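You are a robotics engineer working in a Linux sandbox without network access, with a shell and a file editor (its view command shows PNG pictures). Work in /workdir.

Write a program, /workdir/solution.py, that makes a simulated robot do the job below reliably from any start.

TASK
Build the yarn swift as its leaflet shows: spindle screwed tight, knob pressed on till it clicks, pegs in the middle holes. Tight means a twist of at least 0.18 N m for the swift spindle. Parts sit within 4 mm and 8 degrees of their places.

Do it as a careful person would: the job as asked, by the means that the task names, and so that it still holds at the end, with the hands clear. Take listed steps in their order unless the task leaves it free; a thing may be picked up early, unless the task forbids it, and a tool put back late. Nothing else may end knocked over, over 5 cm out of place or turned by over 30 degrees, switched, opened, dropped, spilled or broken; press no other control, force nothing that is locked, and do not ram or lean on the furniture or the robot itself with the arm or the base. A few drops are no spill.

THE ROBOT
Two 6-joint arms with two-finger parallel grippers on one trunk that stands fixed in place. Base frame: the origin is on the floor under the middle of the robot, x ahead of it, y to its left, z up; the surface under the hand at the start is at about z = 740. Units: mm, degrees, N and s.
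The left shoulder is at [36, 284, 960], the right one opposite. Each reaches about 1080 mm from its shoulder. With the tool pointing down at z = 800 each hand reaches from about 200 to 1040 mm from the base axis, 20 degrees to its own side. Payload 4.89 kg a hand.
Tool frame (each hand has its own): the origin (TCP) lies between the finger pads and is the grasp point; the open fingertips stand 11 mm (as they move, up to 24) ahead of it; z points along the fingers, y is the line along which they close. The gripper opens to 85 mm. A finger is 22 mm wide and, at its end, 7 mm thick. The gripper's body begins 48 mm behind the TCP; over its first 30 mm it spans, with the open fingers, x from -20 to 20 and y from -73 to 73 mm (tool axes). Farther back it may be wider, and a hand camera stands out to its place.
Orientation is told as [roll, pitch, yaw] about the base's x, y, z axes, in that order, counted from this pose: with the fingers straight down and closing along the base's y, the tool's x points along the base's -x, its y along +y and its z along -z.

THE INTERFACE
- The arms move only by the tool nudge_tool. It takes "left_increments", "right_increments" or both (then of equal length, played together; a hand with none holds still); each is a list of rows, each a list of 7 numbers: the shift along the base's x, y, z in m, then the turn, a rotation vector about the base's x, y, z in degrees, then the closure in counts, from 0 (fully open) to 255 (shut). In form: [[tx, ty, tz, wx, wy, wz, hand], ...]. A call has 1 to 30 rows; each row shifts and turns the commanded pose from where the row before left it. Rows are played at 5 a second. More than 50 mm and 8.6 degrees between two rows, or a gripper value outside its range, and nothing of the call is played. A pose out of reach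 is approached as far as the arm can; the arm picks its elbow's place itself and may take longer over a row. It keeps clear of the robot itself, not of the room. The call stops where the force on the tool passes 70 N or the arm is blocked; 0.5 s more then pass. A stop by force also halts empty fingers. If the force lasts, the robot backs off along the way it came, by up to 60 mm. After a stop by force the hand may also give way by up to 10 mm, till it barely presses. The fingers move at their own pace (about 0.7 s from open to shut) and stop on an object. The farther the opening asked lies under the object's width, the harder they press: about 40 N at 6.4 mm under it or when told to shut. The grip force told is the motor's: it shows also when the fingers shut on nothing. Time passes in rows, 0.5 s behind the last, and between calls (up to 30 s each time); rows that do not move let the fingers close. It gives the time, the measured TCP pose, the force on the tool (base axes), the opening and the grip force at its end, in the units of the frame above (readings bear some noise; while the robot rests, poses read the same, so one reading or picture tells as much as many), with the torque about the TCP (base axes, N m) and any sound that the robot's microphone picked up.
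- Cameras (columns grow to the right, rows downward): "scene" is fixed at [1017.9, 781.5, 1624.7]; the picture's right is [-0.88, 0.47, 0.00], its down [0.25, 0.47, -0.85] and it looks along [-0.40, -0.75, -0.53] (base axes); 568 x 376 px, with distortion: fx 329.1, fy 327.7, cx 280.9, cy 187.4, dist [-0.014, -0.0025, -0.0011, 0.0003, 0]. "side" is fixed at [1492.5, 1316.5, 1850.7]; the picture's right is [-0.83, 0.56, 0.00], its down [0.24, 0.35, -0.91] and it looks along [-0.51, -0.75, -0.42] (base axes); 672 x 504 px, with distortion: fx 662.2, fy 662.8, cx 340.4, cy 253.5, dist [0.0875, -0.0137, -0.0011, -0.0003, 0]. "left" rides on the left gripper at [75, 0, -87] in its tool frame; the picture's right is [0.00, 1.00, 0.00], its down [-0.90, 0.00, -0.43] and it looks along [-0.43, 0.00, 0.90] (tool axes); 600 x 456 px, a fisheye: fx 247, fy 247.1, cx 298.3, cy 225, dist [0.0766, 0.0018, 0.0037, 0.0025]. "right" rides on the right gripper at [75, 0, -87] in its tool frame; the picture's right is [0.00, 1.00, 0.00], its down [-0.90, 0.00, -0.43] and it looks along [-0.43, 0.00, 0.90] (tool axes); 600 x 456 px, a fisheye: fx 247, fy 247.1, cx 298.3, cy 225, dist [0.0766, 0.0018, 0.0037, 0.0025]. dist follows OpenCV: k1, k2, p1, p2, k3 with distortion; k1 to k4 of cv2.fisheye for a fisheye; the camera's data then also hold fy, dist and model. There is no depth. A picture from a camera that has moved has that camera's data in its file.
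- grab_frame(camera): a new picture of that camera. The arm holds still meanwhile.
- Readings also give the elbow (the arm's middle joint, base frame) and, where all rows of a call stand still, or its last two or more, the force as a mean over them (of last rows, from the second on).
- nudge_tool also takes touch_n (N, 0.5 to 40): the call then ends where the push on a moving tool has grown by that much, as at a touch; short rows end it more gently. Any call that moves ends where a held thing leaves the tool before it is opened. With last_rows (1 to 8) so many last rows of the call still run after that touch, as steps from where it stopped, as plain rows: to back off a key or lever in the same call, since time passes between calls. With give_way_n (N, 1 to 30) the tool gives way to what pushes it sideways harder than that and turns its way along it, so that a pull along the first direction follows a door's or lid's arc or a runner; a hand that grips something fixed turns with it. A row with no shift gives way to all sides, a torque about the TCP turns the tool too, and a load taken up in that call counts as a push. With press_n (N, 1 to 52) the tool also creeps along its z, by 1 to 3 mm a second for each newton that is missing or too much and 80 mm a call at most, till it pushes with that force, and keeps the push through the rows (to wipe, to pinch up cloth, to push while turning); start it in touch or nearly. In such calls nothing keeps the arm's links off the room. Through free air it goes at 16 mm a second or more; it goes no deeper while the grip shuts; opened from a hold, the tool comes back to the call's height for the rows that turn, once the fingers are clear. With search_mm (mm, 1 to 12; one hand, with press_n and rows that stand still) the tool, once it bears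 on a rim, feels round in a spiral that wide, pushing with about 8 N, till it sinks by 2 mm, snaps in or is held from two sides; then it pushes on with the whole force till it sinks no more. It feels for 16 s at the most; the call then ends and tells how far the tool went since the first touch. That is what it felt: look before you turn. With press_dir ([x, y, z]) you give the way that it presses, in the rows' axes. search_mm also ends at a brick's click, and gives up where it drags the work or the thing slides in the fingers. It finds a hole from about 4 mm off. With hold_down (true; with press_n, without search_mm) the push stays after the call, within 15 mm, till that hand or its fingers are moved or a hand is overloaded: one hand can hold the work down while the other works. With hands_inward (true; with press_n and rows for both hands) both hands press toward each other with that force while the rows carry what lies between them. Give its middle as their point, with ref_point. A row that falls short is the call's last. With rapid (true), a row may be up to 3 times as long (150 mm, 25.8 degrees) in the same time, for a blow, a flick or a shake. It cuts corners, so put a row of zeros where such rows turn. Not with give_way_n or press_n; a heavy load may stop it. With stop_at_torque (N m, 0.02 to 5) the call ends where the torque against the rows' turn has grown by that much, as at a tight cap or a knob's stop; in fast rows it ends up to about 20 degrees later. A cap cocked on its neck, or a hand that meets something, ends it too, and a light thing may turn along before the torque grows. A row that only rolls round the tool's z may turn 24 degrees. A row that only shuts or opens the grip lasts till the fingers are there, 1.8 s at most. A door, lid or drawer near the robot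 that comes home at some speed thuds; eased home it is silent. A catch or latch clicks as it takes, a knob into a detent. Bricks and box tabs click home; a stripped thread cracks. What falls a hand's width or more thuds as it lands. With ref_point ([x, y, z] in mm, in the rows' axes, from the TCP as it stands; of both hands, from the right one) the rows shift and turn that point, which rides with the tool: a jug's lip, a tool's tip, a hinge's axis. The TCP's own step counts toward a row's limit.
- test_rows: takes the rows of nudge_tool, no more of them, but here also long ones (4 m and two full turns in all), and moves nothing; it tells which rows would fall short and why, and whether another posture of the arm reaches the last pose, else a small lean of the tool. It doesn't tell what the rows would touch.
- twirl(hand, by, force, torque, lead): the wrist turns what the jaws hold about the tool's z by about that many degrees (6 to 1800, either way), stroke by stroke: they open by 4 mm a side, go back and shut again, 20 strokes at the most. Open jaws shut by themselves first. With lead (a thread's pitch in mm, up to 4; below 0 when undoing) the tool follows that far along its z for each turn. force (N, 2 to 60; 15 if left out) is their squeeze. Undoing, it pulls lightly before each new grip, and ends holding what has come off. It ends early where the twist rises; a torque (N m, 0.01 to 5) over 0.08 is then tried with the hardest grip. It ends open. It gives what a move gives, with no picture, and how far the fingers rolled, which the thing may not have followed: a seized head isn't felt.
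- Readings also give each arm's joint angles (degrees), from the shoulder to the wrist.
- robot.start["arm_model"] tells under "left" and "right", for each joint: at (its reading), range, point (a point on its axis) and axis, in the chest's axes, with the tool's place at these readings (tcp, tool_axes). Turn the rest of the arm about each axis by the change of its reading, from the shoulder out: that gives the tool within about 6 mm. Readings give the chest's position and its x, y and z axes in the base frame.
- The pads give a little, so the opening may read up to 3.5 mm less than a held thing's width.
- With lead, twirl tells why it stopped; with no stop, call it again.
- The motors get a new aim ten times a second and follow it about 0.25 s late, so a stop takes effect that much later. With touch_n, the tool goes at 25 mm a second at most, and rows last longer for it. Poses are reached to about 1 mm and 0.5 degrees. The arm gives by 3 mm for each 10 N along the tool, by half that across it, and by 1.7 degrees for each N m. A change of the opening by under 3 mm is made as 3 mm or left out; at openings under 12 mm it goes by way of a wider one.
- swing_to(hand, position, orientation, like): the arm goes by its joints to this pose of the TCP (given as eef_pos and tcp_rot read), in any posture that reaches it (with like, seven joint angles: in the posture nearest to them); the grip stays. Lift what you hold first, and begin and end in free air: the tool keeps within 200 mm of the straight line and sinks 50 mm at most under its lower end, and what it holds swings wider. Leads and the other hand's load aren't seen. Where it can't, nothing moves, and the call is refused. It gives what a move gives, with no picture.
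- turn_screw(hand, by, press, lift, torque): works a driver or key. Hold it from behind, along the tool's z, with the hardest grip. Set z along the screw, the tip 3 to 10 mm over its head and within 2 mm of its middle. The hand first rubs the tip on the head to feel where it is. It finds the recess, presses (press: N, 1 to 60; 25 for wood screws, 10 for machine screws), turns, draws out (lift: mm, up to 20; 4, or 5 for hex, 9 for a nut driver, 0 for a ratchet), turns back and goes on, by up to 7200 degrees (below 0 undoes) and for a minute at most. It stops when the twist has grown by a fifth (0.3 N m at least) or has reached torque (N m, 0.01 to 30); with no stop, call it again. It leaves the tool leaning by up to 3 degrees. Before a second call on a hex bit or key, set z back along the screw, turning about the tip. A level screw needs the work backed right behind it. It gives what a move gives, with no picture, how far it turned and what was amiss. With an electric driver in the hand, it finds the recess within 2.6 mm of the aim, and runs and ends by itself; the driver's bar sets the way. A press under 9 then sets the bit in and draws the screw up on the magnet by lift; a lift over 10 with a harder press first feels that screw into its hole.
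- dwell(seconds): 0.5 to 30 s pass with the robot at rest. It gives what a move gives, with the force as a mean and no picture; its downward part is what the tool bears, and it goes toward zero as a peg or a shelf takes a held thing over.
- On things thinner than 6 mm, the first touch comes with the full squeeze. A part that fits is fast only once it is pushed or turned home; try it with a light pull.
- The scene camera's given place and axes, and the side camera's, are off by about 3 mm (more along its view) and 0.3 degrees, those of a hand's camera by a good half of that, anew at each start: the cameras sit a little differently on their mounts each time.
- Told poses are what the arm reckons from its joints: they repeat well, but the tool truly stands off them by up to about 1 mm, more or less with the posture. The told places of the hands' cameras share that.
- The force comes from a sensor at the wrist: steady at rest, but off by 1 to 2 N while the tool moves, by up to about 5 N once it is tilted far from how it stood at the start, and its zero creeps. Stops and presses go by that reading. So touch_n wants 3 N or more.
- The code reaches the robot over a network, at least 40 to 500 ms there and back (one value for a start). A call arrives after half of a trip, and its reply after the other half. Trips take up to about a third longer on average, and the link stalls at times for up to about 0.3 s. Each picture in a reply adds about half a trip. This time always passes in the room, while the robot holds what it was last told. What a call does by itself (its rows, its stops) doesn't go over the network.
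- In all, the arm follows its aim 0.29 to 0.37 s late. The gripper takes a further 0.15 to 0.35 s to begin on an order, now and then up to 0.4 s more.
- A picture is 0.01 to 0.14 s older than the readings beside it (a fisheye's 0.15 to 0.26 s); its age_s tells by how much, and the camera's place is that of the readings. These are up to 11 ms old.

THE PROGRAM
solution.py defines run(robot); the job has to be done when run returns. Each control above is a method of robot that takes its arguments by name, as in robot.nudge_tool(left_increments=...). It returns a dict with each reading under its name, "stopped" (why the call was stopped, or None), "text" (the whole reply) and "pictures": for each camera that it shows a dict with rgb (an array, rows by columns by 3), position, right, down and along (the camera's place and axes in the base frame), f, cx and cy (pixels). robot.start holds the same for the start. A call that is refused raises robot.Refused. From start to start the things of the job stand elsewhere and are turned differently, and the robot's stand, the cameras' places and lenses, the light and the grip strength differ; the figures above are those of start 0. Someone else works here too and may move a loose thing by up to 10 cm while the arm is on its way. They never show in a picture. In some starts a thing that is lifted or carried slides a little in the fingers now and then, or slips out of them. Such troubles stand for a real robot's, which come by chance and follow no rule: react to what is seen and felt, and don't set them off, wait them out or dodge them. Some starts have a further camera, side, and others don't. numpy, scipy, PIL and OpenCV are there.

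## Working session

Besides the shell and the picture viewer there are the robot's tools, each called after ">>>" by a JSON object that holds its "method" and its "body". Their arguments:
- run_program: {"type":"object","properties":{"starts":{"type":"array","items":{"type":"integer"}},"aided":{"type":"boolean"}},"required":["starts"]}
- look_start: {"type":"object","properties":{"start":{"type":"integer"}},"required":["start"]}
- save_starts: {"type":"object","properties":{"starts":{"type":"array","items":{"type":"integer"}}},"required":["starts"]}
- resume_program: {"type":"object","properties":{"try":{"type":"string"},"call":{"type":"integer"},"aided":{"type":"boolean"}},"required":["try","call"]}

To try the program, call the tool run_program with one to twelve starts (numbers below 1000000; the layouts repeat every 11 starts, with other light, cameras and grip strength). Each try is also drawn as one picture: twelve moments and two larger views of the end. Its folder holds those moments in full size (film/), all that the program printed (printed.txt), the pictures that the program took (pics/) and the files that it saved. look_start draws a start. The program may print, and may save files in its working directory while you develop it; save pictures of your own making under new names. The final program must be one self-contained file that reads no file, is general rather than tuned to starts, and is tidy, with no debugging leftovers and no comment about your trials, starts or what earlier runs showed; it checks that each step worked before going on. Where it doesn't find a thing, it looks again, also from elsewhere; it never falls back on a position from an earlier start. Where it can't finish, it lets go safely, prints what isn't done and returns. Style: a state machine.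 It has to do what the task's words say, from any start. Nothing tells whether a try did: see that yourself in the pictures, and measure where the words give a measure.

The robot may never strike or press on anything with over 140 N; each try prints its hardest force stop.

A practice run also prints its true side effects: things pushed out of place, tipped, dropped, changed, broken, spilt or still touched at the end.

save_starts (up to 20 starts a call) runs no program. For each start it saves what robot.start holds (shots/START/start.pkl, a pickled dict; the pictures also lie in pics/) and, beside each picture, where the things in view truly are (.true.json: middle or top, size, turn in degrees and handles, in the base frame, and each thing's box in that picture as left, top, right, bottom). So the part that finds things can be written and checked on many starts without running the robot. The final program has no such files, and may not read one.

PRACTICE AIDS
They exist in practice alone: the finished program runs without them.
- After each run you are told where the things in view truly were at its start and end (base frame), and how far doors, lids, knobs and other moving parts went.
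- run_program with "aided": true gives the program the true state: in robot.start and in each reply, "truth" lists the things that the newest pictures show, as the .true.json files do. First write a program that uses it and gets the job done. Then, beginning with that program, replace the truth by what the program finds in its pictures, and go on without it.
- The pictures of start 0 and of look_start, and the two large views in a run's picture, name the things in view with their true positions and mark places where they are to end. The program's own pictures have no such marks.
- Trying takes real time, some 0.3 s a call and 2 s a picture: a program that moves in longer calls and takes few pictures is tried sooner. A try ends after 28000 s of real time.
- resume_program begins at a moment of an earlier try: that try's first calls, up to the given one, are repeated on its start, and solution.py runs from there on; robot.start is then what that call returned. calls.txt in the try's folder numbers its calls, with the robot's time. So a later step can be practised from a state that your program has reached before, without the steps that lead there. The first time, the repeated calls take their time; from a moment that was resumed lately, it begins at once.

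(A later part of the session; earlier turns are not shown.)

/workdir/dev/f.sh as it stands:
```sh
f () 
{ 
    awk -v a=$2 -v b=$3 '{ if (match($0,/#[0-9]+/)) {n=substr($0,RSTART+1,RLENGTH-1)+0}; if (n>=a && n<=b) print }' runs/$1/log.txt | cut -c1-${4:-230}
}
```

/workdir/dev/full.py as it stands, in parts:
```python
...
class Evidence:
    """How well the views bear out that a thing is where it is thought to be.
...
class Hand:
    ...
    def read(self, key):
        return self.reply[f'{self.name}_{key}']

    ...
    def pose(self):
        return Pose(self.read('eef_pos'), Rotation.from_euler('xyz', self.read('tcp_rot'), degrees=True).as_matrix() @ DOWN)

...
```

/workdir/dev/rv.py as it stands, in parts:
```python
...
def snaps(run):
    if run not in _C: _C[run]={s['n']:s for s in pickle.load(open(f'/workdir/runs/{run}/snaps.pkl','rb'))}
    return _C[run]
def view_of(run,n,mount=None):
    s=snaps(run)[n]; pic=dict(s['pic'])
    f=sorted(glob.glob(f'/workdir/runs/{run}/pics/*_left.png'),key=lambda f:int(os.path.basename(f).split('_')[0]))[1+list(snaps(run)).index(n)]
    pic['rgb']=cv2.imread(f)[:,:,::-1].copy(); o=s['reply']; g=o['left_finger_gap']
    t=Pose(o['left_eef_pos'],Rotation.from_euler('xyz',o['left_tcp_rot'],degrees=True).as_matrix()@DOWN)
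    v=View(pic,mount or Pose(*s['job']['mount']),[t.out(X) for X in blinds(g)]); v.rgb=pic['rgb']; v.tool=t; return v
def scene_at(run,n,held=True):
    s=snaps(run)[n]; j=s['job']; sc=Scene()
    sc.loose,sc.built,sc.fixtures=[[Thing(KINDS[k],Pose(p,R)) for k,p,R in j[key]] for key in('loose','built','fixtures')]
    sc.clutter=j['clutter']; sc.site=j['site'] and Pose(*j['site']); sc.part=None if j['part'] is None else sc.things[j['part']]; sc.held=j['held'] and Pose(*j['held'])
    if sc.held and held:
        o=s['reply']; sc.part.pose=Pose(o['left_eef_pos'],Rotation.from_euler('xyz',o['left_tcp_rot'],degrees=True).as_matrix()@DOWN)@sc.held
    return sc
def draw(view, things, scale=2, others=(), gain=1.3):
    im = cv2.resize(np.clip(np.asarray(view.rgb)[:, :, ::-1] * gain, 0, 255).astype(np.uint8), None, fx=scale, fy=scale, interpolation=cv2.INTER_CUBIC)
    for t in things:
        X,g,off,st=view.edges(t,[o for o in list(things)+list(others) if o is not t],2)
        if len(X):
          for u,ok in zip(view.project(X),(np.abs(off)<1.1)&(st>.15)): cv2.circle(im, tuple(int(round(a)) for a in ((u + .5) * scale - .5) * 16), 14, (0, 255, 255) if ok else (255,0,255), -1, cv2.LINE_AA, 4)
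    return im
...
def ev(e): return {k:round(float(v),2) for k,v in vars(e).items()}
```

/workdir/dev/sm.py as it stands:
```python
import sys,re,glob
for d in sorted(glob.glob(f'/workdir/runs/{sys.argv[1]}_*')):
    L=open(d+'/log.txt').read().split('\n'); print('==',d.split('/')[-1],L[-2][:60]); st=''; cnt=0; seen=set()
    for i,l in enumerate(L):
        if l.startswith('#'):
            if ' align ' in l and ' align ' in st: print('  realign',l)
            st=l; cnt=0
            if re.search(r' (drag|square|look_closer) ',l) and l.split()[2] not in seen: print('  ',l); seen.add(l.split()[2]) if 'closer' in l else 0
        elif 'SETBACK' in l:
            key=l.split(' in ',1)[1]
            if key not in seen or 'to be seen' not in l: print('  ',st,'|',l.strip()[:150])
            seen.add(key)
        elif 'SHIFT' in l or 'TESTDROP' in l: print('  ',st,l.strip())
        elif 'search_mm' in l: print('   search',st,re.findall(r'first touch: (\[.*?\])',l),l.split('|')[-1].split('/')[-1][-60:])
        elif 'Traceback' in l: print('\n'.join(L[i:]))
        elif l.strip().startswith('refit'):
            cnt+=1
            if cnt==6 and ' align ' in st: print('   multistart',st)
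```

```bash
cd /workdir; python3 dev/sm.py 021 | cut -c1-210 | awk '!s[substr($0,index($0,"|"))]++ || $0 !~ /no way/'
```

```text
== 021_start10 END 780.8 449
   #47 t=82.2 carry lower foot TESTDROP #49 lower foot row 4/10 at [715.3 -12.8 779.9]
   #47 t=82.2 carry lower foot | SETBACK #49 in carry: the hand did not get there: TEST DROP
   #109 t=178.5 carry upper foot TESTDROP #111 upper foot row 7/19 at [810.3   9.2 794.8]
   #109 t=178.5 carry upper foot | SETBACK #111 in carry: the hand did not get there: TEST DROP
   multistart #146 t=242.6 align upper foot
   #172 t=282.6 carry spindle TESTDROP #174 spindle row 10/30 at [543.6 -74.3 815.5]
   #172 t=282.6 carry spindle | SETBACK #174 in carry: the hand did not get there: TEST DROP
   #196 t=329.2 plan spindle | SETBACK #196 in plan: there is no way to take the spindle
   #217 t=366.5 plan spindle | SETBACK #217 in plan: there is no way to take the spindle
   #238 t=404.2 plan spindle | SETBACK #238 in plan: there is no way to take the spindle
   #259 t=440.7 plan spindle | SETBACK #259 in plan: there is no way to take the spindle
   #280 t=478.0 plan spindle | SETBACK #280 in plan: there is no way to take the spindle
   #301 t=514.8 plan spindle | SETBACK #301 in plan: there is no way to take the spindle
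   #322 t=551.8 plan spindle | SETBACK #322 in plan: there is no way to take the spindle
   #343 t=588.9 plan spindle | SETBACK #343 in plan: there is no way to take the spindle
   #364 t=627.2 plan spindle | SETBACK #364 in plan: there is no way to take the spindle
   #385 t=666.1 plan spindle | SETBACK #385 in plan: there is no way to take the spindle
   #406 t=704.0 plan spindle | SETBACK #406 in plan: there is no way to take the spindle
   #427 t=741.0 plan spindle | SETBACK #427 in plan: there is no way to take the spindle
   #448 t=777.5 plan spindle | SETBACK #448 in plan: there is no way to take the spindle
== 021_start4 END 1402.7 702
   #47 t=93.2 carry upper foot TESTDROP #49 upper foot row 13/21 at [663.6  58.9 795.5]
   #47 t=93.2 carry upper foot | SETBACK #49 in carry: the hand did not get there: TEST DROP
   #101 t=199.0 plan spindle SHIFT [410.1 -88.7 753.2] -> [416.  -72.  754.4] spare 16 lean 25 roll 118
   search #229 t=495.3 lower washer ['[-0.1, -0.8, -24.3]'] ain, or is held from two sides; the commanded pose is now th
   search #259 t=551.4 lower lower arm ['[-0.4, -0.7, -0.5]'] the left tool went since the first touch: [-0.4, -0.7, -0.5]
   #275 t=593.3 plan upper arm SHIFT [978.2   1.  748.5] -> [836.  48. 748.] spare 16 lean 42 roll 100
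   #311 t=656.8 carry upper arm TESTDROP #313 upper arm row 16/19 at [704.2  38.4 823.2]
   #311 t=656.8 carry upper arm | SETBACK #313 in carry: the hand did not get there: TEST DROP
   #348 t=730.8 carry knob TESTDROP #350 knob row 3/24 at [680.7 237.8 839.9]
   #348 t=730.8 carry knob | SETBACK #350 in carry: the hand did not get there: TEST DROP
   #530 t=1055.5 carry roller TESTDROP #532 roller row 7/26 at [529.6 143.5 911.5]
   #530 t=1055.5 carry roller | SETBACK #532 in carry: the hand did not get there: TEST DROP
   #566 t=1125.2 carry roller TESTDROP #568 roller row 11/30 at [540.1  91.8 918.8]
   #566 t=1125.2 carry roller | SETBACK #568 in carry: the hand did not get there: TEST DROP
== 021_start6 END 1151.2 678
   #34 t=60.7 plan roller SHIFT [ 575.  -159.2  762.5] -> [ 536.  -240.   762.5] spare 16 lean 0 roll -7
   #71 t=110.5 carry lower foot TESTDROP #73 lower foot row 8/12 at [ 633.8 -103.7  771.1]
   #71 t=110.5 carry lower foot | SETBACK #73 in carry: the hand did not get there: TEST DROP
   search #110 t=178.7 lower upper foot ['[-0.3, 3.1, -9.2]'] ain, or is held from two sides; the commanded pose is now th
   multistart #136 t=228.2 align spindle
   search #138 t=229.2 lower spindle ['[1.7, 2.0, -9.6]'] ain, or is held from two sides; the commanded pose is now th
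   #222 t=400.9 carry washer TESTDROP #224 washer row 4/19 at [597.9  22.1 833.7]
   #222 t=400.9 carry washer | SETBACK #224 in carry: the hand did not get there: TEST DROP
   search #264 t=466.9 lower washer ['[-1.1, -1.2, -24.5]'] ain, or is held from two sides; the commanded pose is now th
   search #290 t=509.2 lower lower arm ['[-1.5, -1.3, -18.1]'] ain, or is held from two sides; the commanded pose is now th
   #303 t=530.5 drag upper arm
   #333 t=586.5 plan upper arm SHIFT [1040.5  -20.3  748.1] -> [824. -48. 748.] spare 16 lean 42 roll 121
   search #376 t=646.7 lower upper arm ['[0.6, -0.2, -1.8]']  the left tool went since the first touch: [0.6, -0.2, -1.8]
   #401 t=699.5 carry knob TESTDROP #403 knob row 13/30 at [498.2 -59.2 854.6]
   #401 t=699.5 carry knob | SETBACK #403 in carry: the hand did not get there: TEST DROP
   #422 t=728.7 examine knob | SETBACK #425 in examine: the knob is not seen where it lay
   #446 t=774.6 plan knob | SETBACK #446 in plan: there is no way to take the knob
   #464 t=797.6 examine knob | SETBACK #467 in examine: the knob is not seen where it lay
   #485 t=830.5 examine knob | SETBACK #488 in examine: the knob is not seen where it lay
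   #506 t=866.3 examine knob | SETBACK #509 in examine: the knob is not seen where it lay
   #530 t=911.9 plan knob | SETBACK #530 in plan: there is no way to take the knob
   #548 t=933.0 examine knob | SETBACK #551 in examine: the knob is not seen where it lay
   #572 t=979.5 plan knob | SETBACK #572 in plan: there is no way to take the knob
   #590 t=1002.3 examine knob | SETBACK #593 in examine: the knob is not seen where it lay
   #611 t=1037.0 examine knob | SETBACK #614 in examine: the knob is not seen where it lay
   #635 t=1082.0 plan knob | SETBACK #635 in plan: there is no way to take the knob
   #653 t=1103.0 examine knob | SETBACK #656 in examine: the knob is not seen where it lay
   #677 t=1147.2 plan knob | SETBACK #677 in plan: there is no way to take the knob
== 021_start8 END 1166.6 562
   #60 t=101.2 pick upper foot | SETBACK #64 in pick: the upper foot is not seen where it lay
   #86 t=148.3 pick upper foot | SETBACK #90 in pick: the upper foot is not seen where it lay
   #112 t=199.7 plan lower arm SHIFT [885.7   3.2 748.4] -> [920.  48. 748.] spare 16 lean 0 roll 106
   #151 t=253.3 carry upper foot TESTDROP #153 upper foot row 4/15 at [781.7  50.6 795.2]
   #151 t=253.3 carry upper foot | SETBACK #153 in carry: the hand did not get there: TEST DROP
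   multistart #188 t=319.4 align upper foot
   search #190 t=320.5 lower upper foot ['[-0.3, -0.1, -2.8]'] the left tool went since the first touch: [-0.3, -0.1, -2.8]
   search #190 t=320.5 lower upper foot ['[0.9, 0.3, -0.9]']  the left tool went since the first touch: [0.9, 0.3, -0.9]
   multistart #199 t=364.8 align upper foot
  realign #202 t=367.6 align upper foot
   search #204 t=368.8 lower upper foot ['[1.1, 0.7, -2.3]']  the left tool went since the first touch: [1.1, 0.7, -2.3]
   search #204 t=368.8 lower upper foot ['[0.4, 0.0, -1.0]']  the left tool went since the first touch: [0.4, 0.0, -1.0]
   #204 t=368.8 lower upper foot | SETBACK #209 in lower: the upper foot does not go into its place
   multistart #210 t=414.4 align upper foot
  realign #213 t=417.2 align upper foot
   multistart #238 t=451.6 align upper foot
  realign #241 t=454.5 align upper foot
   search #243 t=455.6 lower upper foot ['[-0.2, 0.3, -2.5]']  the left tool went since the first touch: [-0.2, 0.3, -2.5]
   search #243 t=455.6 lower upper foot ['[0.1, -0.2, -1.1]']  the left tool went since the first touch: [0.1, -0.2, -1.1]
   multistart #250 t=497.4 align upper foot
  realign #253 t=500.4 align upper foot
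   search #255 t=501.6 lower upper foot ['[-0.9, -0.5, -2.6]'] the left tool went since the first touch: [-0.9, -0.5, -2.6]
   search #255 t=501.6 lower upper foot ['[-0.9, 0.4, -1.0]']  the left tool went since the first touch: [-0.9, 0.4, -1.0]
   #255 t=501.6 lower upper foot | SETBACK #260 in lower: the upper foot does not go into its place
   multistart #261 t=547.5 align upper foot
  realign #264 t=550.4 align upper foot
   #290 t=591.1 align upper foot | SETBACK #292 in align: the swift is not seen where it stood
   #322 t=635.6 align upper foot | SETBACK #324 in align: the swift is not seen where it stood
   multistart #350 t=676.1 align upper foot
   #350 t=676.1 align upper foot | SETBACK #352 in align: the swift is not seen where it stood
  realign #385 t=724.2 align upper foot
   search #387 t=725.3 lower upper foot ['[0.1, 2.6, -2.4]']  the left tool went since the first touch: [0.1, 2.6, -2.4]
   search #387 t=725.3 lower upper foot ['[0.1, -0.3, -1.3]']  the left tool went since the first touch: [0.1, -0.3, -1.3]
   multistart #394 t=767.0 align upper foot
  realign #397 t=769.9 align upper foot
   search #399 t=771.0 lower upper foot ['[0.6, -0.9, -3.4]']  the left tool went since the first touch: [0.6, -0.9, -3.4]
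   search #399 t=771.0 lower upper foot ['[1.4, -0.6, -1.1]']  the left tool went since the first touch: [1.4, -0.6, -1.1]
   #399 t=771.0 lower upper foot | SETBACK #407 in lower: the upper foot does not go into its place
   multistart #408 t=818.5 align upper foot
  realign #411 t=821.5 align upper foot
   multistart #411 t=821.5 align upper foot
   search #442 t=862.0 lower upper foot ['[1.8, 3.6, -3.3]']  the left tool went since the first touch: [1.8, 3.6, -3.3]
   search #442 t=862.0 lower upper foot ['[0.8, -0.1, -1.1]']  the left tool went since the first touch: [0.8, -0.1, -1.1]
   multistart #448 t=902.7 align upper foot
  realign #451 t=905.8 align upper foot
   multistart #451 t=905.8 align upper foot
   search #453 t=906.9 lower upper foot ['[-0.5, 0.4, -0.8]']  the left tool went since the first touch: [-0.5, 0.4, -0.8]
   #458 t=930.8 release upper foot | SETBACK #462 in release: the upper foot is not seen in its place
   #484 t=978.0 pick upper foot | SETBACK #488 in pick: the upper foot is not seen where it lay
   search #524 t=1050.3 lower upper foot ['[2.8, 1.3, -4.0]']  the left tool went since the first touch: [2.8, 1.3, -4.0]
   search #524 t=1050.3 lower upper foot ['[1.3, -0.1, -1.4]']  the left tool went since the first touch: [1.3, -0.1, -1.4]
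   multistart #530 t=1091.0 align upper foot
  realign #533 t=1093.9 align upper foot
   multistart #533 t=1093.9 align upper foot
   search #535 t=1095.0 lower upper foot ['[2.7, 9.8, -2.1]']  the left tool went since the first touch: [2.7, 9.8, -2.1]
   search #535 t=1095.0 lower upper foot ['[-2.0, -0.1, -0.9]'] the left tool went since the first touch: [-2.0, -0.1, -0.9]
   #535 t=1095.0 lower upper foot | SETBACK #541 in lower: the upper foot does not go into its place
   multistart #542 t=1135.8 align upper foot
   #557 t=1153.3 pick upper foot | SETBACK #561 in pick: the upper foot is not seen where it lay
```

```bash
cd /workdir; . dev/f.sh; f 021_start8 40 64 200 | grep -v "BAD err" | head -30; echo ...; f 021_start8 150 204 220 | awk '/refit/{c++; if(c>3)next} !/refit/{c=0} {print}' | head -60
```

```text
      #40 74.9 {'touch_n': 6} p [722.8 -54.2 766.5] F [0.3, 0.2, -0.5] M [-0.06, 0.06, 0.04] gap 48.4 | 
      refit lower foot [725.3 -14.4 750.2] d [ 0.3  0.4 -0.4] w [0.  0.  0.4] shown 0.8 col 0.86 bare 0.00 edges 0.62 votes 53  err [0.3 0.6 0.2] yaw -0.2 ttilt 0
      gap 32.0 held [39.9  0.1 16.5]
#44 t=78.8 carry lower foot
#45 t=83.2 align lower foot
      refit lower foot [735.6 100.9 761.5] d [-0.1 -0.2  0.1] w [-0.1  0.   0. ] shown 0.8 col 0.79 bare 0.00 edges 0.69 votes 47  err [-0.4  0.9  0.5] yaw 0.4 ttilt 0
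#47 t=84.3 lower lower foot
      #52 90.6 {'touch_n': 5} p [714.1  66.8 766.8] F [0.0, 0.3, 0.2] M [-0.21, 0.12, 0.02] gap 32.0 | stopped in row 2 (left hand): the force on the tool changed by as much as was asked; the commande
      high [ 0.4 -0.3  0.5]
#52 t=90.6 release lower foot
      refit lower foot [735.7 100.2 750. ] d [-0.3  0.2  0. ] w [-0.   0.  -0.1] shown 0.9 col 0.91 bare 0.00 edges 0.97 votes 150  err [-0.3  0.2  0. ] yaw 0.3 ttilt 0
#56 t=94.9 count_in lower foot
#56 t=94.9 choose lower foot
#56 t=94.9 examine upper foot
      refit upper foot [804.6  18.9 750.3] d [-1.9  0.1  0.2] w [-0.   0.   0.1] shown 1.0 col 0.91 bare 0.00 edges 0.97 votes 190  err [0.6 0.9 0.3] yaw 0.4 ttilt 0
      refit upper foot [804.6  18.9 750.3] d [ 0. -0.  0.] w [-0.  0. -0.] shown 1.0 col 0.91 bare 0.00 edges 0.97 votes 190  err [0.6 0.9 0.3] yaw 0.4 ttilt 0
#60 t=101.2 plan upper foot
      FIT [804.6  18.9 750.3] -> [735.7 100.2 750. ] spare 16 lean 0 roll -79
#60 t=101.2 pick upper foot
   SETBACK #64 in pick: the upper foot is not seen where it lay
#64 t=107.2 recover upper foot
#64 t=107.2 survey upper foot
      swift lower foot [736.  101.2 750.7] yaw 56.2 d [0.3 1.  0.7] w [-0.   0.  -0.1] edges 0.82  err [0.  1.2 0.7] yaw 0.2 ttilt 0
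      detect: missing [] clutter 892 [('leaflet', [744.0, -163.0, 741.0], 28), ('peg block', [453.0, -64.0, 754.0], 0), ('lower arm', [885.0, 3.0, 750.0], 0), ('upper arm', [978.0, 44.0, 750.0], 180),
...
#151 t=253.3 carry upper foot
      TESTDROP #153 upper foot row 4/15 at [781.7  50.6 795.2]
   SETBACK #153 in carry: the hand did not get there: TEST DROP
#153 t=258.0 recover upper foot
#153 t=258.0 survey upper foot
      swift lower foot [776.3 130.3 750.7] yaw 55.9 d [-0.2 -0.2 -0.3] w [ 0.  -0.   0.1] edges 0.83  err [0.3 1.3 0.7] yaw -0.1 ttilt 0
      refit upper foot [776.3 130.3 750. ] d [0. 0. 0.] w [0. 0. 0.] shown 3.9 col 0.18 bare 0.72 edges 0.12 votes -544 BAD err [-73.7 111.3   0. ] yaw 67.9 ttilt 180
      refit upper foot [776.3 130.3 750. ] d [0. 0. 0.] w [0. 0. 0.] shown 3.9 col 0.18 bare 0.72 edges 0.12 votes -544 BAD err [-73.7 111.3   0. ] yaw 67.9 ttilt 180
      detect: missing [] clutter 988 [('leaflet', [744.0, -162.0, 740.0], 28), ('peg block', [454.0, -64.0, 754.0], 0), ('lower arm', [919.0, 48.0, 749.0], 0), ('upper arm', [979.0, 43.0, 749.0], 180), ('upper foot', [84
#172 t=283.4 calibrate upper foot
      mount [1.41, 0.84, 0.73] [0.04, -0.01, -0.04]
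#172 t=283.4 choose upper foot
#172 t=283.4 examine upper foot
      refit upper foot [849.2  17.6 750. ] d [-0.  -2.2 -0.3] w [-0. -0. -0.] shown 1.0 col 0.87 bare 0.00 edges 0.80 votes 118  err [-0.8 -1.4  0. ] yaw 0.0 ttilt 180
      refit upper foot [849.2  17.5 750.1] d [-0.1 -0.1  0. ] w [-0. -0.  0.] shown 1.0 col 0.87 bare 0.00 edges 0.77 votes 114  err [-0.8 -1.5  0.1] yaw 0.1 ttilt 180
#175 t=298.4 plan upper foot
      FIT [849.2  17.5 750.1] -> [776.3 130.3 750. ] spare 16 lean 0 roll 94
#175 t=298.4 pick upper foot
      refit upper foot [849.2  18.2 750. ] d [ 0.1  0.7 -0.1] w [ 0. -0. -0.] shown 0.9 col 0.77 bare 0.00 edges 0.86 votes 88  err [-0.8 -0.8 -0. ] yaw 0.0 ttilt 180
      refit upper foot [849.2  18.2 750. ] d [-0.  0. -0.] w [ 0. -0.  0.] shown 0.9 col 0.77 bare 0.00 edges 0.86 votes 88  err [-0.8 -0.8 -0. ] yaw 0.0 ttilt 180
      #182 309.8 {'touch_n': 6} p [857.8  57.  765.8] F [0.5, 1.0, 0.0] M [-0.15, 0.07, 0.04] gap 48.4 | 
      refit upper foot [849.   17.4 750.1] d [-0.3 -0.8  0.1] w [-0.  0.  0.] shown 0.8 col 0.58 bare 0.00 edges 0.73 votes 35  err [-1.  -1.6  0.1] yaw 0.0 ttilt 180
      gap 32.0 held [40.5  0.1 16.7]
#187 t=314.8 carry upper foot
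#188 t=319.4 align upper foot
      refit upper foot [777.2 129.8 782.3] d [ 1.  -0.  -0.1] w [ 0.   0.1 -0.1] shown 0.8 col 0.80 bare 0.00 edges 0.77 votes 41  err [ 3.2 -1.2  0.3] yaw 0.4 ttilt 180
      refit upper foot [777.  129.9 781.7] d [ 0.9 -0.  -0.6] w [-0.1  0.  -0.1] shown 0.8 col 0.80 bare 0.00 edges 0.78 votes 43  err [ 3.  -1.1 -0.3] yaw 0.4 ttilt 180
      refit upper foot [777.  129.9 781.8] d [-0.1  0.7 -4.2] w [ 2.8  4.1 -0.1] shown 0.8 col 0.80 bare 0.00 edges 0.78 votes 43  err [ 3.  -1.1 -0.2] yaw 0.4 ttilt 180
      swift lower foot [776.2 130.3 750.3] yaw 55.9 d [-0.1 -0.  -0.4] w [ 0. -0. -0.] edges 0.96  err [0.2 1.3 0.3] yaw -0.1 ttilt 0
      refit lower foot [776.2 130.3 750.3] d [0.  0.  0.1] w [-0.1 -0.1 -0. ] shown 0.8 col 0.70 bare 0.00 edges 0.96 votes 136  err [0.2 1.3 0.3] yaw -0.2 ttilt 0
#190 t=320.5 lower upper foot
      #195 327.6 {'touch_n': 5} p [741.9 152.9 777.7] F [0.7, 1.0, 1.0] M [-0.16, 0.03, 0.04] gap 32.0 | stopped in row 7 (left hand): the force on the tool changed by as much as was asked; the commanded pose now li
      #196 329.1 {'press_n': 6} p [741.7 152.9 777.6] F [-0.6, 2.3, 5.7] M [-0.26, 0.05, 0.03] gap 32.0 | 
      #197 346.2 {'press_n': 10, 'search_mm': 3.5} p [741.3 152.8 774.5] F [-2.1, -1.6, 6.9] M [-0.14, -0.05, -0.02] gap 32.0 | the left tool went since the first touch: [-0.3, -0.1, -2.8]
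      #198 363.3 {'press_n': 10, 'search_mm': 3.5} p [742.1 153.  773.8] F [-6.5, -1.0, 8.9] M [-0.1, -0.05, 0.0] gap 32.0 | the left tool went since the first touch: [0.9, 0.3, -0.9]
      high [ 2.3  2.3 29. ]
#199 t=364.8 align upper foot
      refit upper foot [776.9 133.7 778.9] d [-1.5  1.2 -0. ] w [-0.1 -0.1 -0.2] shown 0.8 col 0.79 bare 0.00 edges 0.42 votes -1  err [ 1.9 -0.3 -6.1] yaw -0.3 ttilt 174
      refit upper foot [779.4 132.  784.8] d [ 1.  -0.5  5.9] w [-3.  -4.8 -0.2] shown 0.8 col 0.80 bare 0.00 edges 0.73 votes 38  err [ 4.4 -2.  -0.2] yaw -0.3 ttilt 174
      refit upper foot [779.5 132.  784.8] d [-0.1  0.2  2.3] w [-0.3 -0.5 -0.2] shown 0.8 col 0.80 bare 0.00 edges 0.73 votes 38  err [ 4.5 -2.  -0.2] yaw -0.3 ttilt 174
      swift lower foot [775.7 134.4 750.2] yaw 56.6 d [-0.5  4.2 -0.1] w [0.1 0.1 0.8] edges 0.60  err [1.7 0.4 0.2] yaw -0.4 ttilt 0
      refit lower foot [775.7 134.5 750.3] d [-0.   0.   0.1] w [-0.  0.  0.] shown 0.8 col 0.64 bare 0.00 edges 0.61 votes 54  err [1.7 0.5 0.3] yaw -0.4 ttilt 0
#202 t=367.6 align upper foot
      refit upper foot [775.3 134.  782.4] d [-0.1 -0.1  0.1] w [0. 0. 0.] shown 0.8 col 0.82 bare 0.00 edges 0.72 votes 36  err [ 4.3 -2.  -0.6] yaw -0.2 ttilt 180
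      swift lower foot [774.3 135.2 750.3] yaw 57.6 d [-1.4  0.7 -0. ] w [ 0. -0.  1.] edges 0.93  err [0.3 1.2 0.3] yaw 0.6 ttilt 0
      refit lower foot [774.3 135.2 750.4] d [ 0.  -0.   0.1] w [-0. -0.  0.] shown 0.8 col 0.54 bare 0.00 edges 0.93 votes 128  err [0.3 1.2 0.4] yaw 0.7 ttilt 0
#204 t=368.8 lower upper foot
```

```bash
cd /workdir; cat > /tmp/a.py <<'E'
exec(open('/workdir/dev/rv.py').read())
ims=[]
run='021_start8'; print([n for n in snaps(run) if 56<n<205])
for n in (64,187,190):
    v=view_of(run,n); sc=scene_at(run,n)
    ims.append(draw(v,[sc.part]+sc.built,3)[100:1000,600:1200])
    print(run,n,ev(Evidence([v],sc.part,sc.things)),sc.part.pose.p,[ (x['centre'],x['yaw']) for x in snaps(run)[n]['truth'] if 'upper' in x['name']])
cv2.imwrite('/tmp/m.png',np.hstack(ims))
E
OMP_NUM_THREADS=1 python3 /tmp/a.py
```

```text
[60, 64, 68, 71, 74, 77, 80, 83, 86, 90, 94, 97, 100, 103, 106, 109, 112, 116, 127, 130, 136, 140, 144, 151, 157, 160, 163, 166, 169, 172, 175, 179, 187, 190, 201, 204]
021_start8 64 {'shown': 0.88, 'colour': 0.91, 'bare': 0.0, 'edges': 0.12, 'votes': 56.0, 'good': 0.0} [804.6  18.9 750.3] [([804.0, 18.0, 750.0], -101.0)]
021_start8 187 {'shown': 0.8, 'colour': 0.56, 'bare': 0.0, 'edges': 0.08, 'votes': 20.0, 'good': 0.0} [849.2  18.2 750. ] [([850.0, 19.0, 750.0], -102.0)]
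021_start8 190 {'shown': 0.82, 'colour': 0.78, 'bare': 0.0, 'edges': 0.1, 'votes': -34.0, 'good': 0.0} [776.1 129.9 782.3] [([774.0, 131.0, 782.0], -35.0)]
```

View /tmp/m.png

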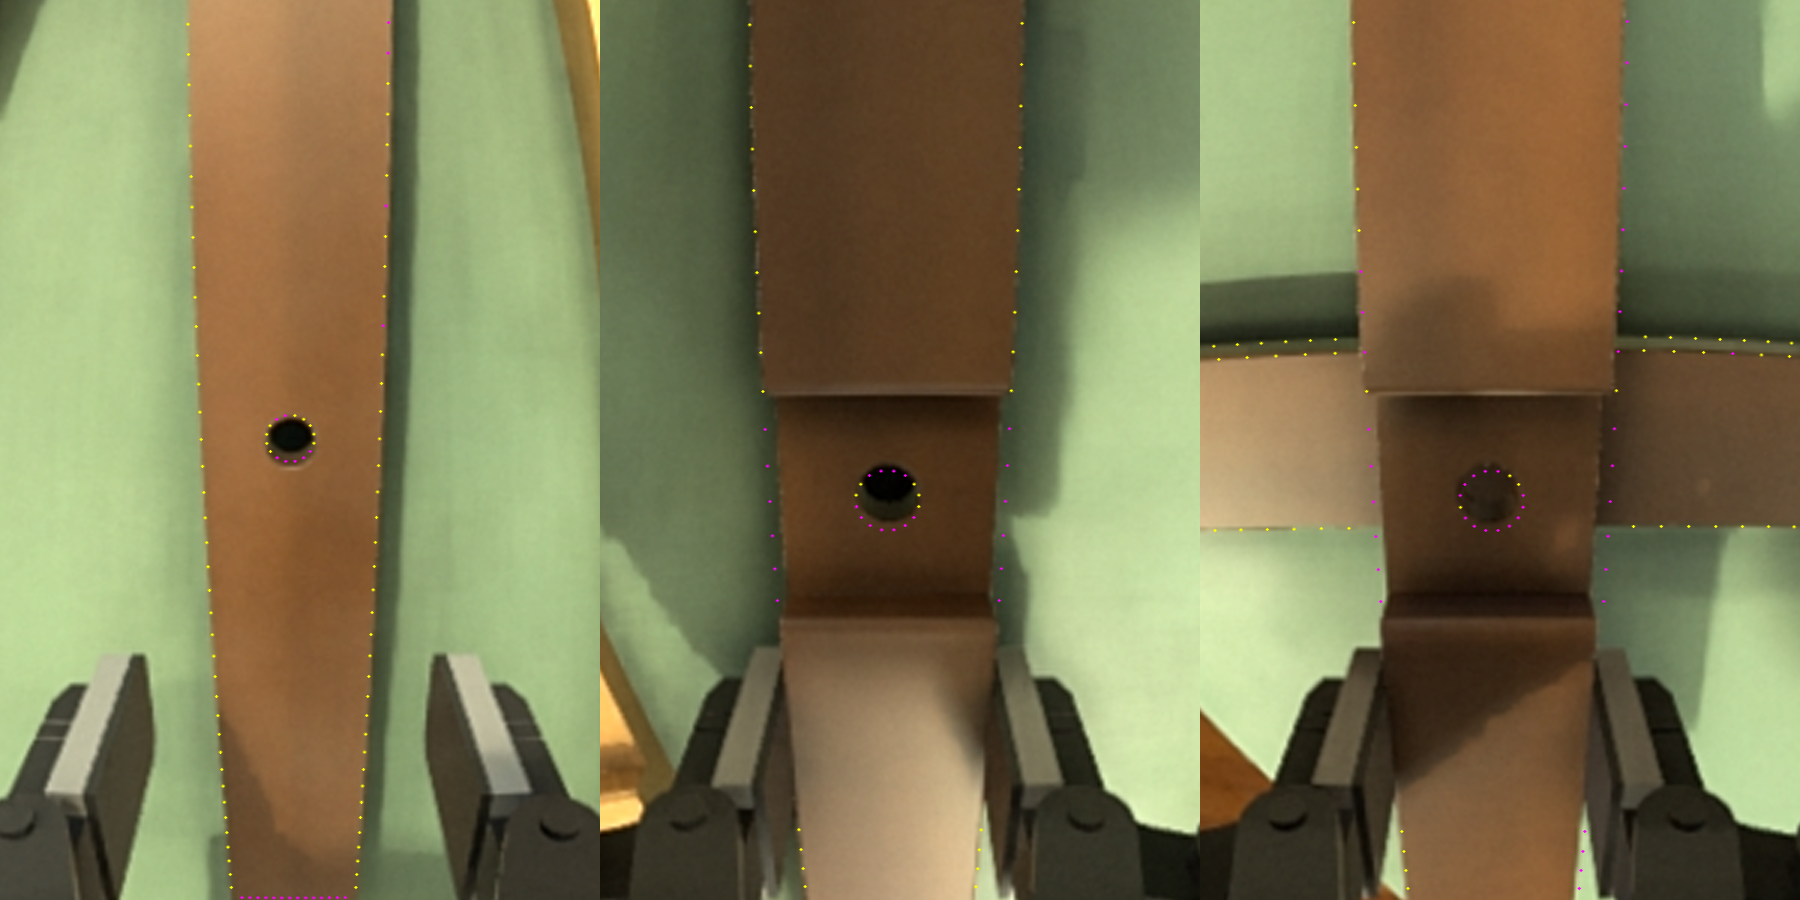

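```bash
cd /workdir; . dev/f.sh; grep -n "release peg\|lower peg\|high\|release roller\|inspect" runs/021_start4/log.txt | tail -28 | cut -c1-100; grep "refit peg\|refit roller" runs/021_start4/log.txt | grep -v "err \[ *-\?[012]\.[0-9]* *-\?[012]\.[0-9]* *-\?[012]\.[0-9]* *\]" | cut -c1-200 | head -30
```

```text
50:      high [-0.1  0.2  0.7]
72:      high [ 0.1  0.1 -0.9]
94:      high [0.2 0.2 1. ]
144:      high [ 0.1 -0.6  0.2]
170:      high [ 0.8 -1.1 -0. ]
192:      high [-0.3 -0.5  1.1]
263:      high [-0.  -0.   0.4]
295:#429 t=876.7 lower peg
297:      high [-0.1 -0.  -3.5]
298:#433 t=884.0 release peg
321:#456 t=923.0 lower peg
323:      high [ 0.6 -0.2 -3.9]
324:#458 t=927.7 release peg
347:#479 t=965.4 lower peg
349:      high [ 0.1  0.  -3.4]
350:#484 t=974.1 release peg
373:#507 t=1017.1 lower peg
375:      high [ 0.8  0.  -3.6]
376:#512 t=1025.9 release peg
461:      high [ 0.2  0.1 -4.3]
462:#609 t=1214.3 release roller
487:      high [ 0.2  0.3 -4.5]
488:#637 t=1270.8 release roller
513:      high [ 0.1  0.3 -4.3]
514:#662 t=1322.6 release roller
539:      high [ 0.9  0.  -4. ]
540:#687 t=1372.1 release roller
546:#691 t=1377.0 inspect roller
      refit roller [641.4 -71.6 826.5] d [0. 0. 0.] w [0. 0. 0.] shown 3.4 col 0.00 bare 0.06 edges 0.34 votes -168 BAD err [ 107.4 -175.6   72.5] ttilt 90
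      refit roller [641.4 -71.6 826.5] d [0. 0. 0.] w [0. 0. 0.] shown 3.4 col 0.00 bare 0.05 edges 0.35 votes -151 BAD err [ 107.4 -175.6   72.5] ttilt 90
      refit roller [584.1  42.2 826.5] d [0. 0. 0.] w [0. 0. 0.] shown 2.9 col 0.00 bare 0.11 edges 0.26 votes -217 BAD err [ 50.1 -61.8  72.5] ttilt 90
      refit roller [584.1  42.2 826.5] d [0. 0. 0.] w [0. 0. 0.] shown 2.9 col 0.00 bare 0.11 edges 0.26 votes -210 BAD err [ 50.1 -61.8  72.5] ttilt 90
      refit roller [698.5 100.  826.5] d [0. 0. 0.] w [0. 0. 0.] shown 3.6 col 0.00 bare 0.15 edges 0.32 votes -203 BAD err [164.5  -4.   72.5] ttilt 90
      refit roller [698.5 100.  826.5] d [0. 0. 0.] w [0. 0. 0.] shown 3.7 col 0.00 bare 0.13 edges 0.30 votes -219 BAD err [164.5  -4.   72.5] ttilt 90
      refit roller [755.7 -14.4 826.5] d [0. 0. 0.] w [0. 0. 0.] shown 3.7 col 0.00 bare 0.19 edges 0.26 votes -256 BAD err [ 221.7 -118.4   72.5] ttilt 90
      refit roller [755.7 -14.4 826.5] d [0. 0. 0.] w [0. 0. 0.] shown 3.8 col 0.00 bare 0.18 edges 0.21 votes -302 BAD err [ 221.7 -118.4   72.5] ttilt 90
      refit roller [642.  -72.5 826.5] d [0. 0. 0.] w [0. 0. 0.] shown 2.7 col 0.00 bare 0.11 edges 0.33 votes -130 BAD err [ 128.  -207.5   72.5] ttilt 90
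      refit roller [642.  -72.5 826.5] d [0. 0. 0.] w [0. 0. 0.] shown 2.6 col 0.00 bare 0.11 edges 0.33 votes -126 BAD err [ 128.  -207.5   72.5] ttilt 90
      refit roller [584.6  41.3 826.5] d [0. 0. 0.] w [0. 0. 0.] shown 2.9 col 0.00 bare 0.07 edges 0.26 votes -199 BAD err [ 70.6 -93.7  72.5] ttilt 90
      refit roller [584.6  41.3 826.5] d [0. 0. 0.] w [0. 0. 0.] shown 2.8 col 0.00 bare 0.08 edges 0.29 votes -180 BAD err [ 70.6 -93.7  72.5] ttilt 90
      refit roller [699.   99.1 826.5] d [0. 0. 0.] w [0. 0. 0.] shown 4.1 col 0.00 bare 0.18 edges 0.30 votes -252 BAD err [185.  -35.9  72.5] ttilt 90
      refit roller [699.   99.1 826.5] d [0. 0. 0.] w [0. 0. 0.] shown 4.2 col 0.00 bare 0.18 edges 0.32 votes -232 BAD err [185.  -35.9  72.5] ttilt 90
      refit roller [756.2 -15.2 826.5] d [0. 0. 0.] w [0. 0. 0.] shown 3.1 col 0.00 bare 0.12 edges 0.25 votes -225 BAD err [ 242.2 -150.2   72.5] ttilt 90
      refit roller [756.2 -15.2 826.5] d [0. 0. 0.] w [0. 0. 0.] shown 3.1 col 0.00 bare 0.12 edges 0.25 votes -206 BAD err [ 242.2 -150.2   72.5] ttilt 90
      refit roller [513.8 136.2 750.8] d [-0.3  1.9 -3.4] w [3.7 0.9 1.5] shown 1.0 col 0.99 bare 0.00 edges 0.79 votes 71  err [-0.2  1.2 -3.2] ttilt 90
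      refit roller [514.1 136.5 748.6] d [ 0.4  0.4 -2.1] w [-0.2 -0.  -0. ] shown 1.0 col 1.00 bare 0.00 edges 0.85 votes 86  err [ 0.1  1.5 -5.4] ttilt 90
      refit peg [640.2 -71.  801.3] d [0. 0. 0.] w [ 0. -0. -0.] shown 0.5 col 0.65 bare 0.05 edges 0.00 votes -52 BAD err [-16.5  55.2  75.8] ttilt 93
      refit roller [639.9 -69.8 826.4] d [-1.2  0.6 -0.1] w [-0.5 -0.8 -0. ] shown 0.8 col 0.97 bare 0.00 edges 0.76 votes 88  err [-2.1 -0.8  4.4] ttilt 0
      refit roller [641.3 -69.5 825.8] d [ 0.7  1.3 -0.7] w [-0.3  0.2  0. ] shown 2.3 col 0.99 bare 0.00 edges 0.74 votes 211  err [-0.7 -0.5  3.8] ttilt 0
```

```bash
cd /workdir; . dev/f.sh; f 021_start4 584 614 230 | grep -v "BAD err.*72.5"; f 021_start4 691 702 200; cat > /tmp/a.py <<'E'
exec(open('/workdir/dev/rv.py').read())
ims=[]
run='021_start4'; ns=[n for n in snaps(run) if 584<n<615]; print(ns)
for n in ns[-4:]:
    v=view_of(run,n); sc=scene_at(run,n)
    ims.append(draw(v,[sc.part]+sc.built,1.5))
cv2.imwrite('/tmp/m.png',np.vstack([np.hstack(ims[:2]),np.hstack(ims[2:])]))
E
OMP_NUM_THREADS=1 python3 /tmp/a.py
```

```text
#587 t=1162.5 calibrate roller
      mount [2.23, -0.29, -1.48] [-0.01, 0.21, 0.03]
#587 t=1162.5 choose roller
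#587 t=1162.5 examine roller
      refit roller [513.8 136.2 750.8] d [-0.3  1.9 -3.4] w [3.7 0.9 1.5] shown 1.0 col 0.99 bare 0.00 edges 0.79 votes 71  err [-0.2  1.2 -3.2] ttilt 90
      refit roller [514.1 136.5 748.6] d [ 0.4  0.4 -2.1] w [-0.2 -0.  -0. ] shown 1.0 col 1.00 bare 0.00 edges 0.85 votes 86  err [ 0.1  1.5 -5.4] ttilt 90
#590 t=1174.6 plan roller
      FIT [514.1 136.5 748.6] -> [584.6  41.3 826.5] spare 16 lean 50 roll 101
#590 t=1174.6 pick roller
      refit roller [514.  133.6 752.4] d [-0.1 -3.   3.7] w [-5.  -1.3 -1.5] shown 1.0 col 0.99 bare 0.00 edges 0.86 votes 120  err [ 0.  -1.4 -1.6] ttilt 90
      refit roller [514.  133.7 753. ] d [0.  0.1 0.6] w [-0.1 -0.   0.1] shown 1.0 col 0.99 bare 0.00 edges 0.89 votes 124  err [ 0.  -1.3 -1. ] ttilt 90
      #596 1188.7 {'touch_n': 6} p [507.5 161.4 766.5] F [-0.8, -0.7, -2.3] M [-0.24, -0.12, 0.05] gap 46.0 | 
      refit roller [513.6 133.1 753.2] d [-0.5 -0.6  0.3] w [ 0.  -0.   1.4] shown 0.9 col 0.99 bare 0.00 edges 0.76 votes 84  err [ 0.6 -0.9 -0.8] ttilt 90
      gap 27.6 held [ 4.3  0.1 31.8]
#602 t=1195.7 carry roller
#604 t=1205.0 align roller
      refit roller [585.7  41.5 895.9] d [0.3 0.2 0.3] w [-0.1 -0.   0. ] shown 0.9 col 0.92 bare 0.00 edges 0.88 votes 103  err [ 0.7  1.5 -0.1] ttilt 180
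      swift lower foot [670.3  14.4 750. ] yaw 115.4 d [ 0.1  0.3 -0.2] w [0.  0.  0.1] edges 0.67  err [-0.7  0.4 -0. ] yaw 0.4 ttilt 0
      swift lower arm [670.6  13.8 792.3] yaw 71.5 d [ 0.3  0.3 -0.5] w [-0.3  0.1 -0.2] edges 0.98  err [ 0.6 -0.2  0.3] yaw -0.5 ttilt 0
      refit peg [584.4  42.1 800.4] d [ 0.  -0.3 -0. ] w [-0.1 -0.2  0. ] shown 0.7 col 0.55 bare 0.00 edges 0.61 votes 63  err [-0.3 -0.1  0.9] ttilt 0
#606 t=1206.3 lower roller
      #609 1214.3 {'touch_n': 5} p [578.2  28.8 850.4] F [-2.7, -0.9, 1.1] M [0.07, -0.37, -0.14] gap 27.6 | 
      high [ 0.2  0.1 -4.3]
#609 t=1214.3 release roller
      swift lower foot [670.4  14.5 749.9] yaw 115.5 d [ 0.1  0.1 -0. ] w [0.  0.  0.1] edges 0.53  err [ 0.4  0.5 -0.1] yaw 0.5 ttilt 0
      swift lower arm [671.1  13.7 792.3] yaw 71.7 d [ 0.4 -0.1 -0. ] w [-0.1  0.   0.2] edges 0.96  err [ 0.1 -0.3  0.3] yaw -0.3 ttilt 0
      refit roller [585.5  41.5 826.3] d [ 0.2 -0.2 -0.2] w [ 0.5 -0.4  0. ] shown 0.8 col 0.94 bare 0.00 edges 0.79 votes 96  err [0.5 0.5 0.3] ttilt 180
#613 t=1219.2 count_in roller
#613 t=1219.2 choose roller
#613 t=1219.2 examine roller
      refit roller [ 332.7 -108.   762.5] d [ 0.  -0.6  0.1] w [-0.  0.  0.] shown 1.0 col 1.00 bare 0.00 edges 0.82 votes 97  err [-0.3 -1.   0.5] ttilt 0
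      refit roller [ 332.7 -108.1  762.5] d [-0. -0. -0.] w [-0.  0.  0.] shown 1.0 col 1.00 bare 0.00 edges 0.81 votes 95  err [-0.3 -1.1  0.5] ttilt 0
#691 t=1377.0 count_in roller
#691 t=1377.0 choose roller
#691 t=1377.0 inspect roller
      swift lower foot [670.1  14.6 749.7] yaw 115.3 d [ 0.   0.2 -0.4] w [ 0.  -0.  -0.2] edges 0.81  err [-0.9  0.6 -0.3] yaw 0.3 ttilt 0
      swift lower arm [670.3  14.1 791.9] yaw 70.7 d [-0.2 -0.5 -0.3] w [-0.  -0.3 -0.1] edges 0.85  err [ 0.3  0.1 -0.1] yaw -0.3 ttilt 0
      refit roller [584.9  43.8 826.2] d [-0.   0.2 -0.3] w [0.1 0.1 0. ] shown 2.4 col 0.99 bare 0.00 edges 0.79 votes 219  err [-0.1 -0.2  0.2] ttilt 180
      refit roller [699.7  99.4 826.3] d [-0.1 -0.2 -0.2] w [ 0.1 -0.5 -0. ] shown 2.4 col 0.96 bare 0.00 edges 0.85 votes 250  err [ 0.7 -0.6  0.3] ttilt 0
      refit roller [755.5 -16.2 826.2] d [ 0.1 -1.  -0.3] w [-0.2 -0.3  0. ] shown 2.3 col 0.99 bare 0.00 edges 0.82 votes 255  err [ 0.5 -1.2  0.2] ttilt 0
      refit roller [641.3 -69.5 825.8] d [ 0.7  1.3 -0.7] w [-0.3  0.2  0. ] shown 2.3 col 0.99 bare 0.00 edges 0.74 votes 211  err [-0.7 -0.5  3.8] ttilt 0
#701 t=1397.3 leave roller
END 1402.7 702
[587, 590, 594, 602, 606, 613]
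```

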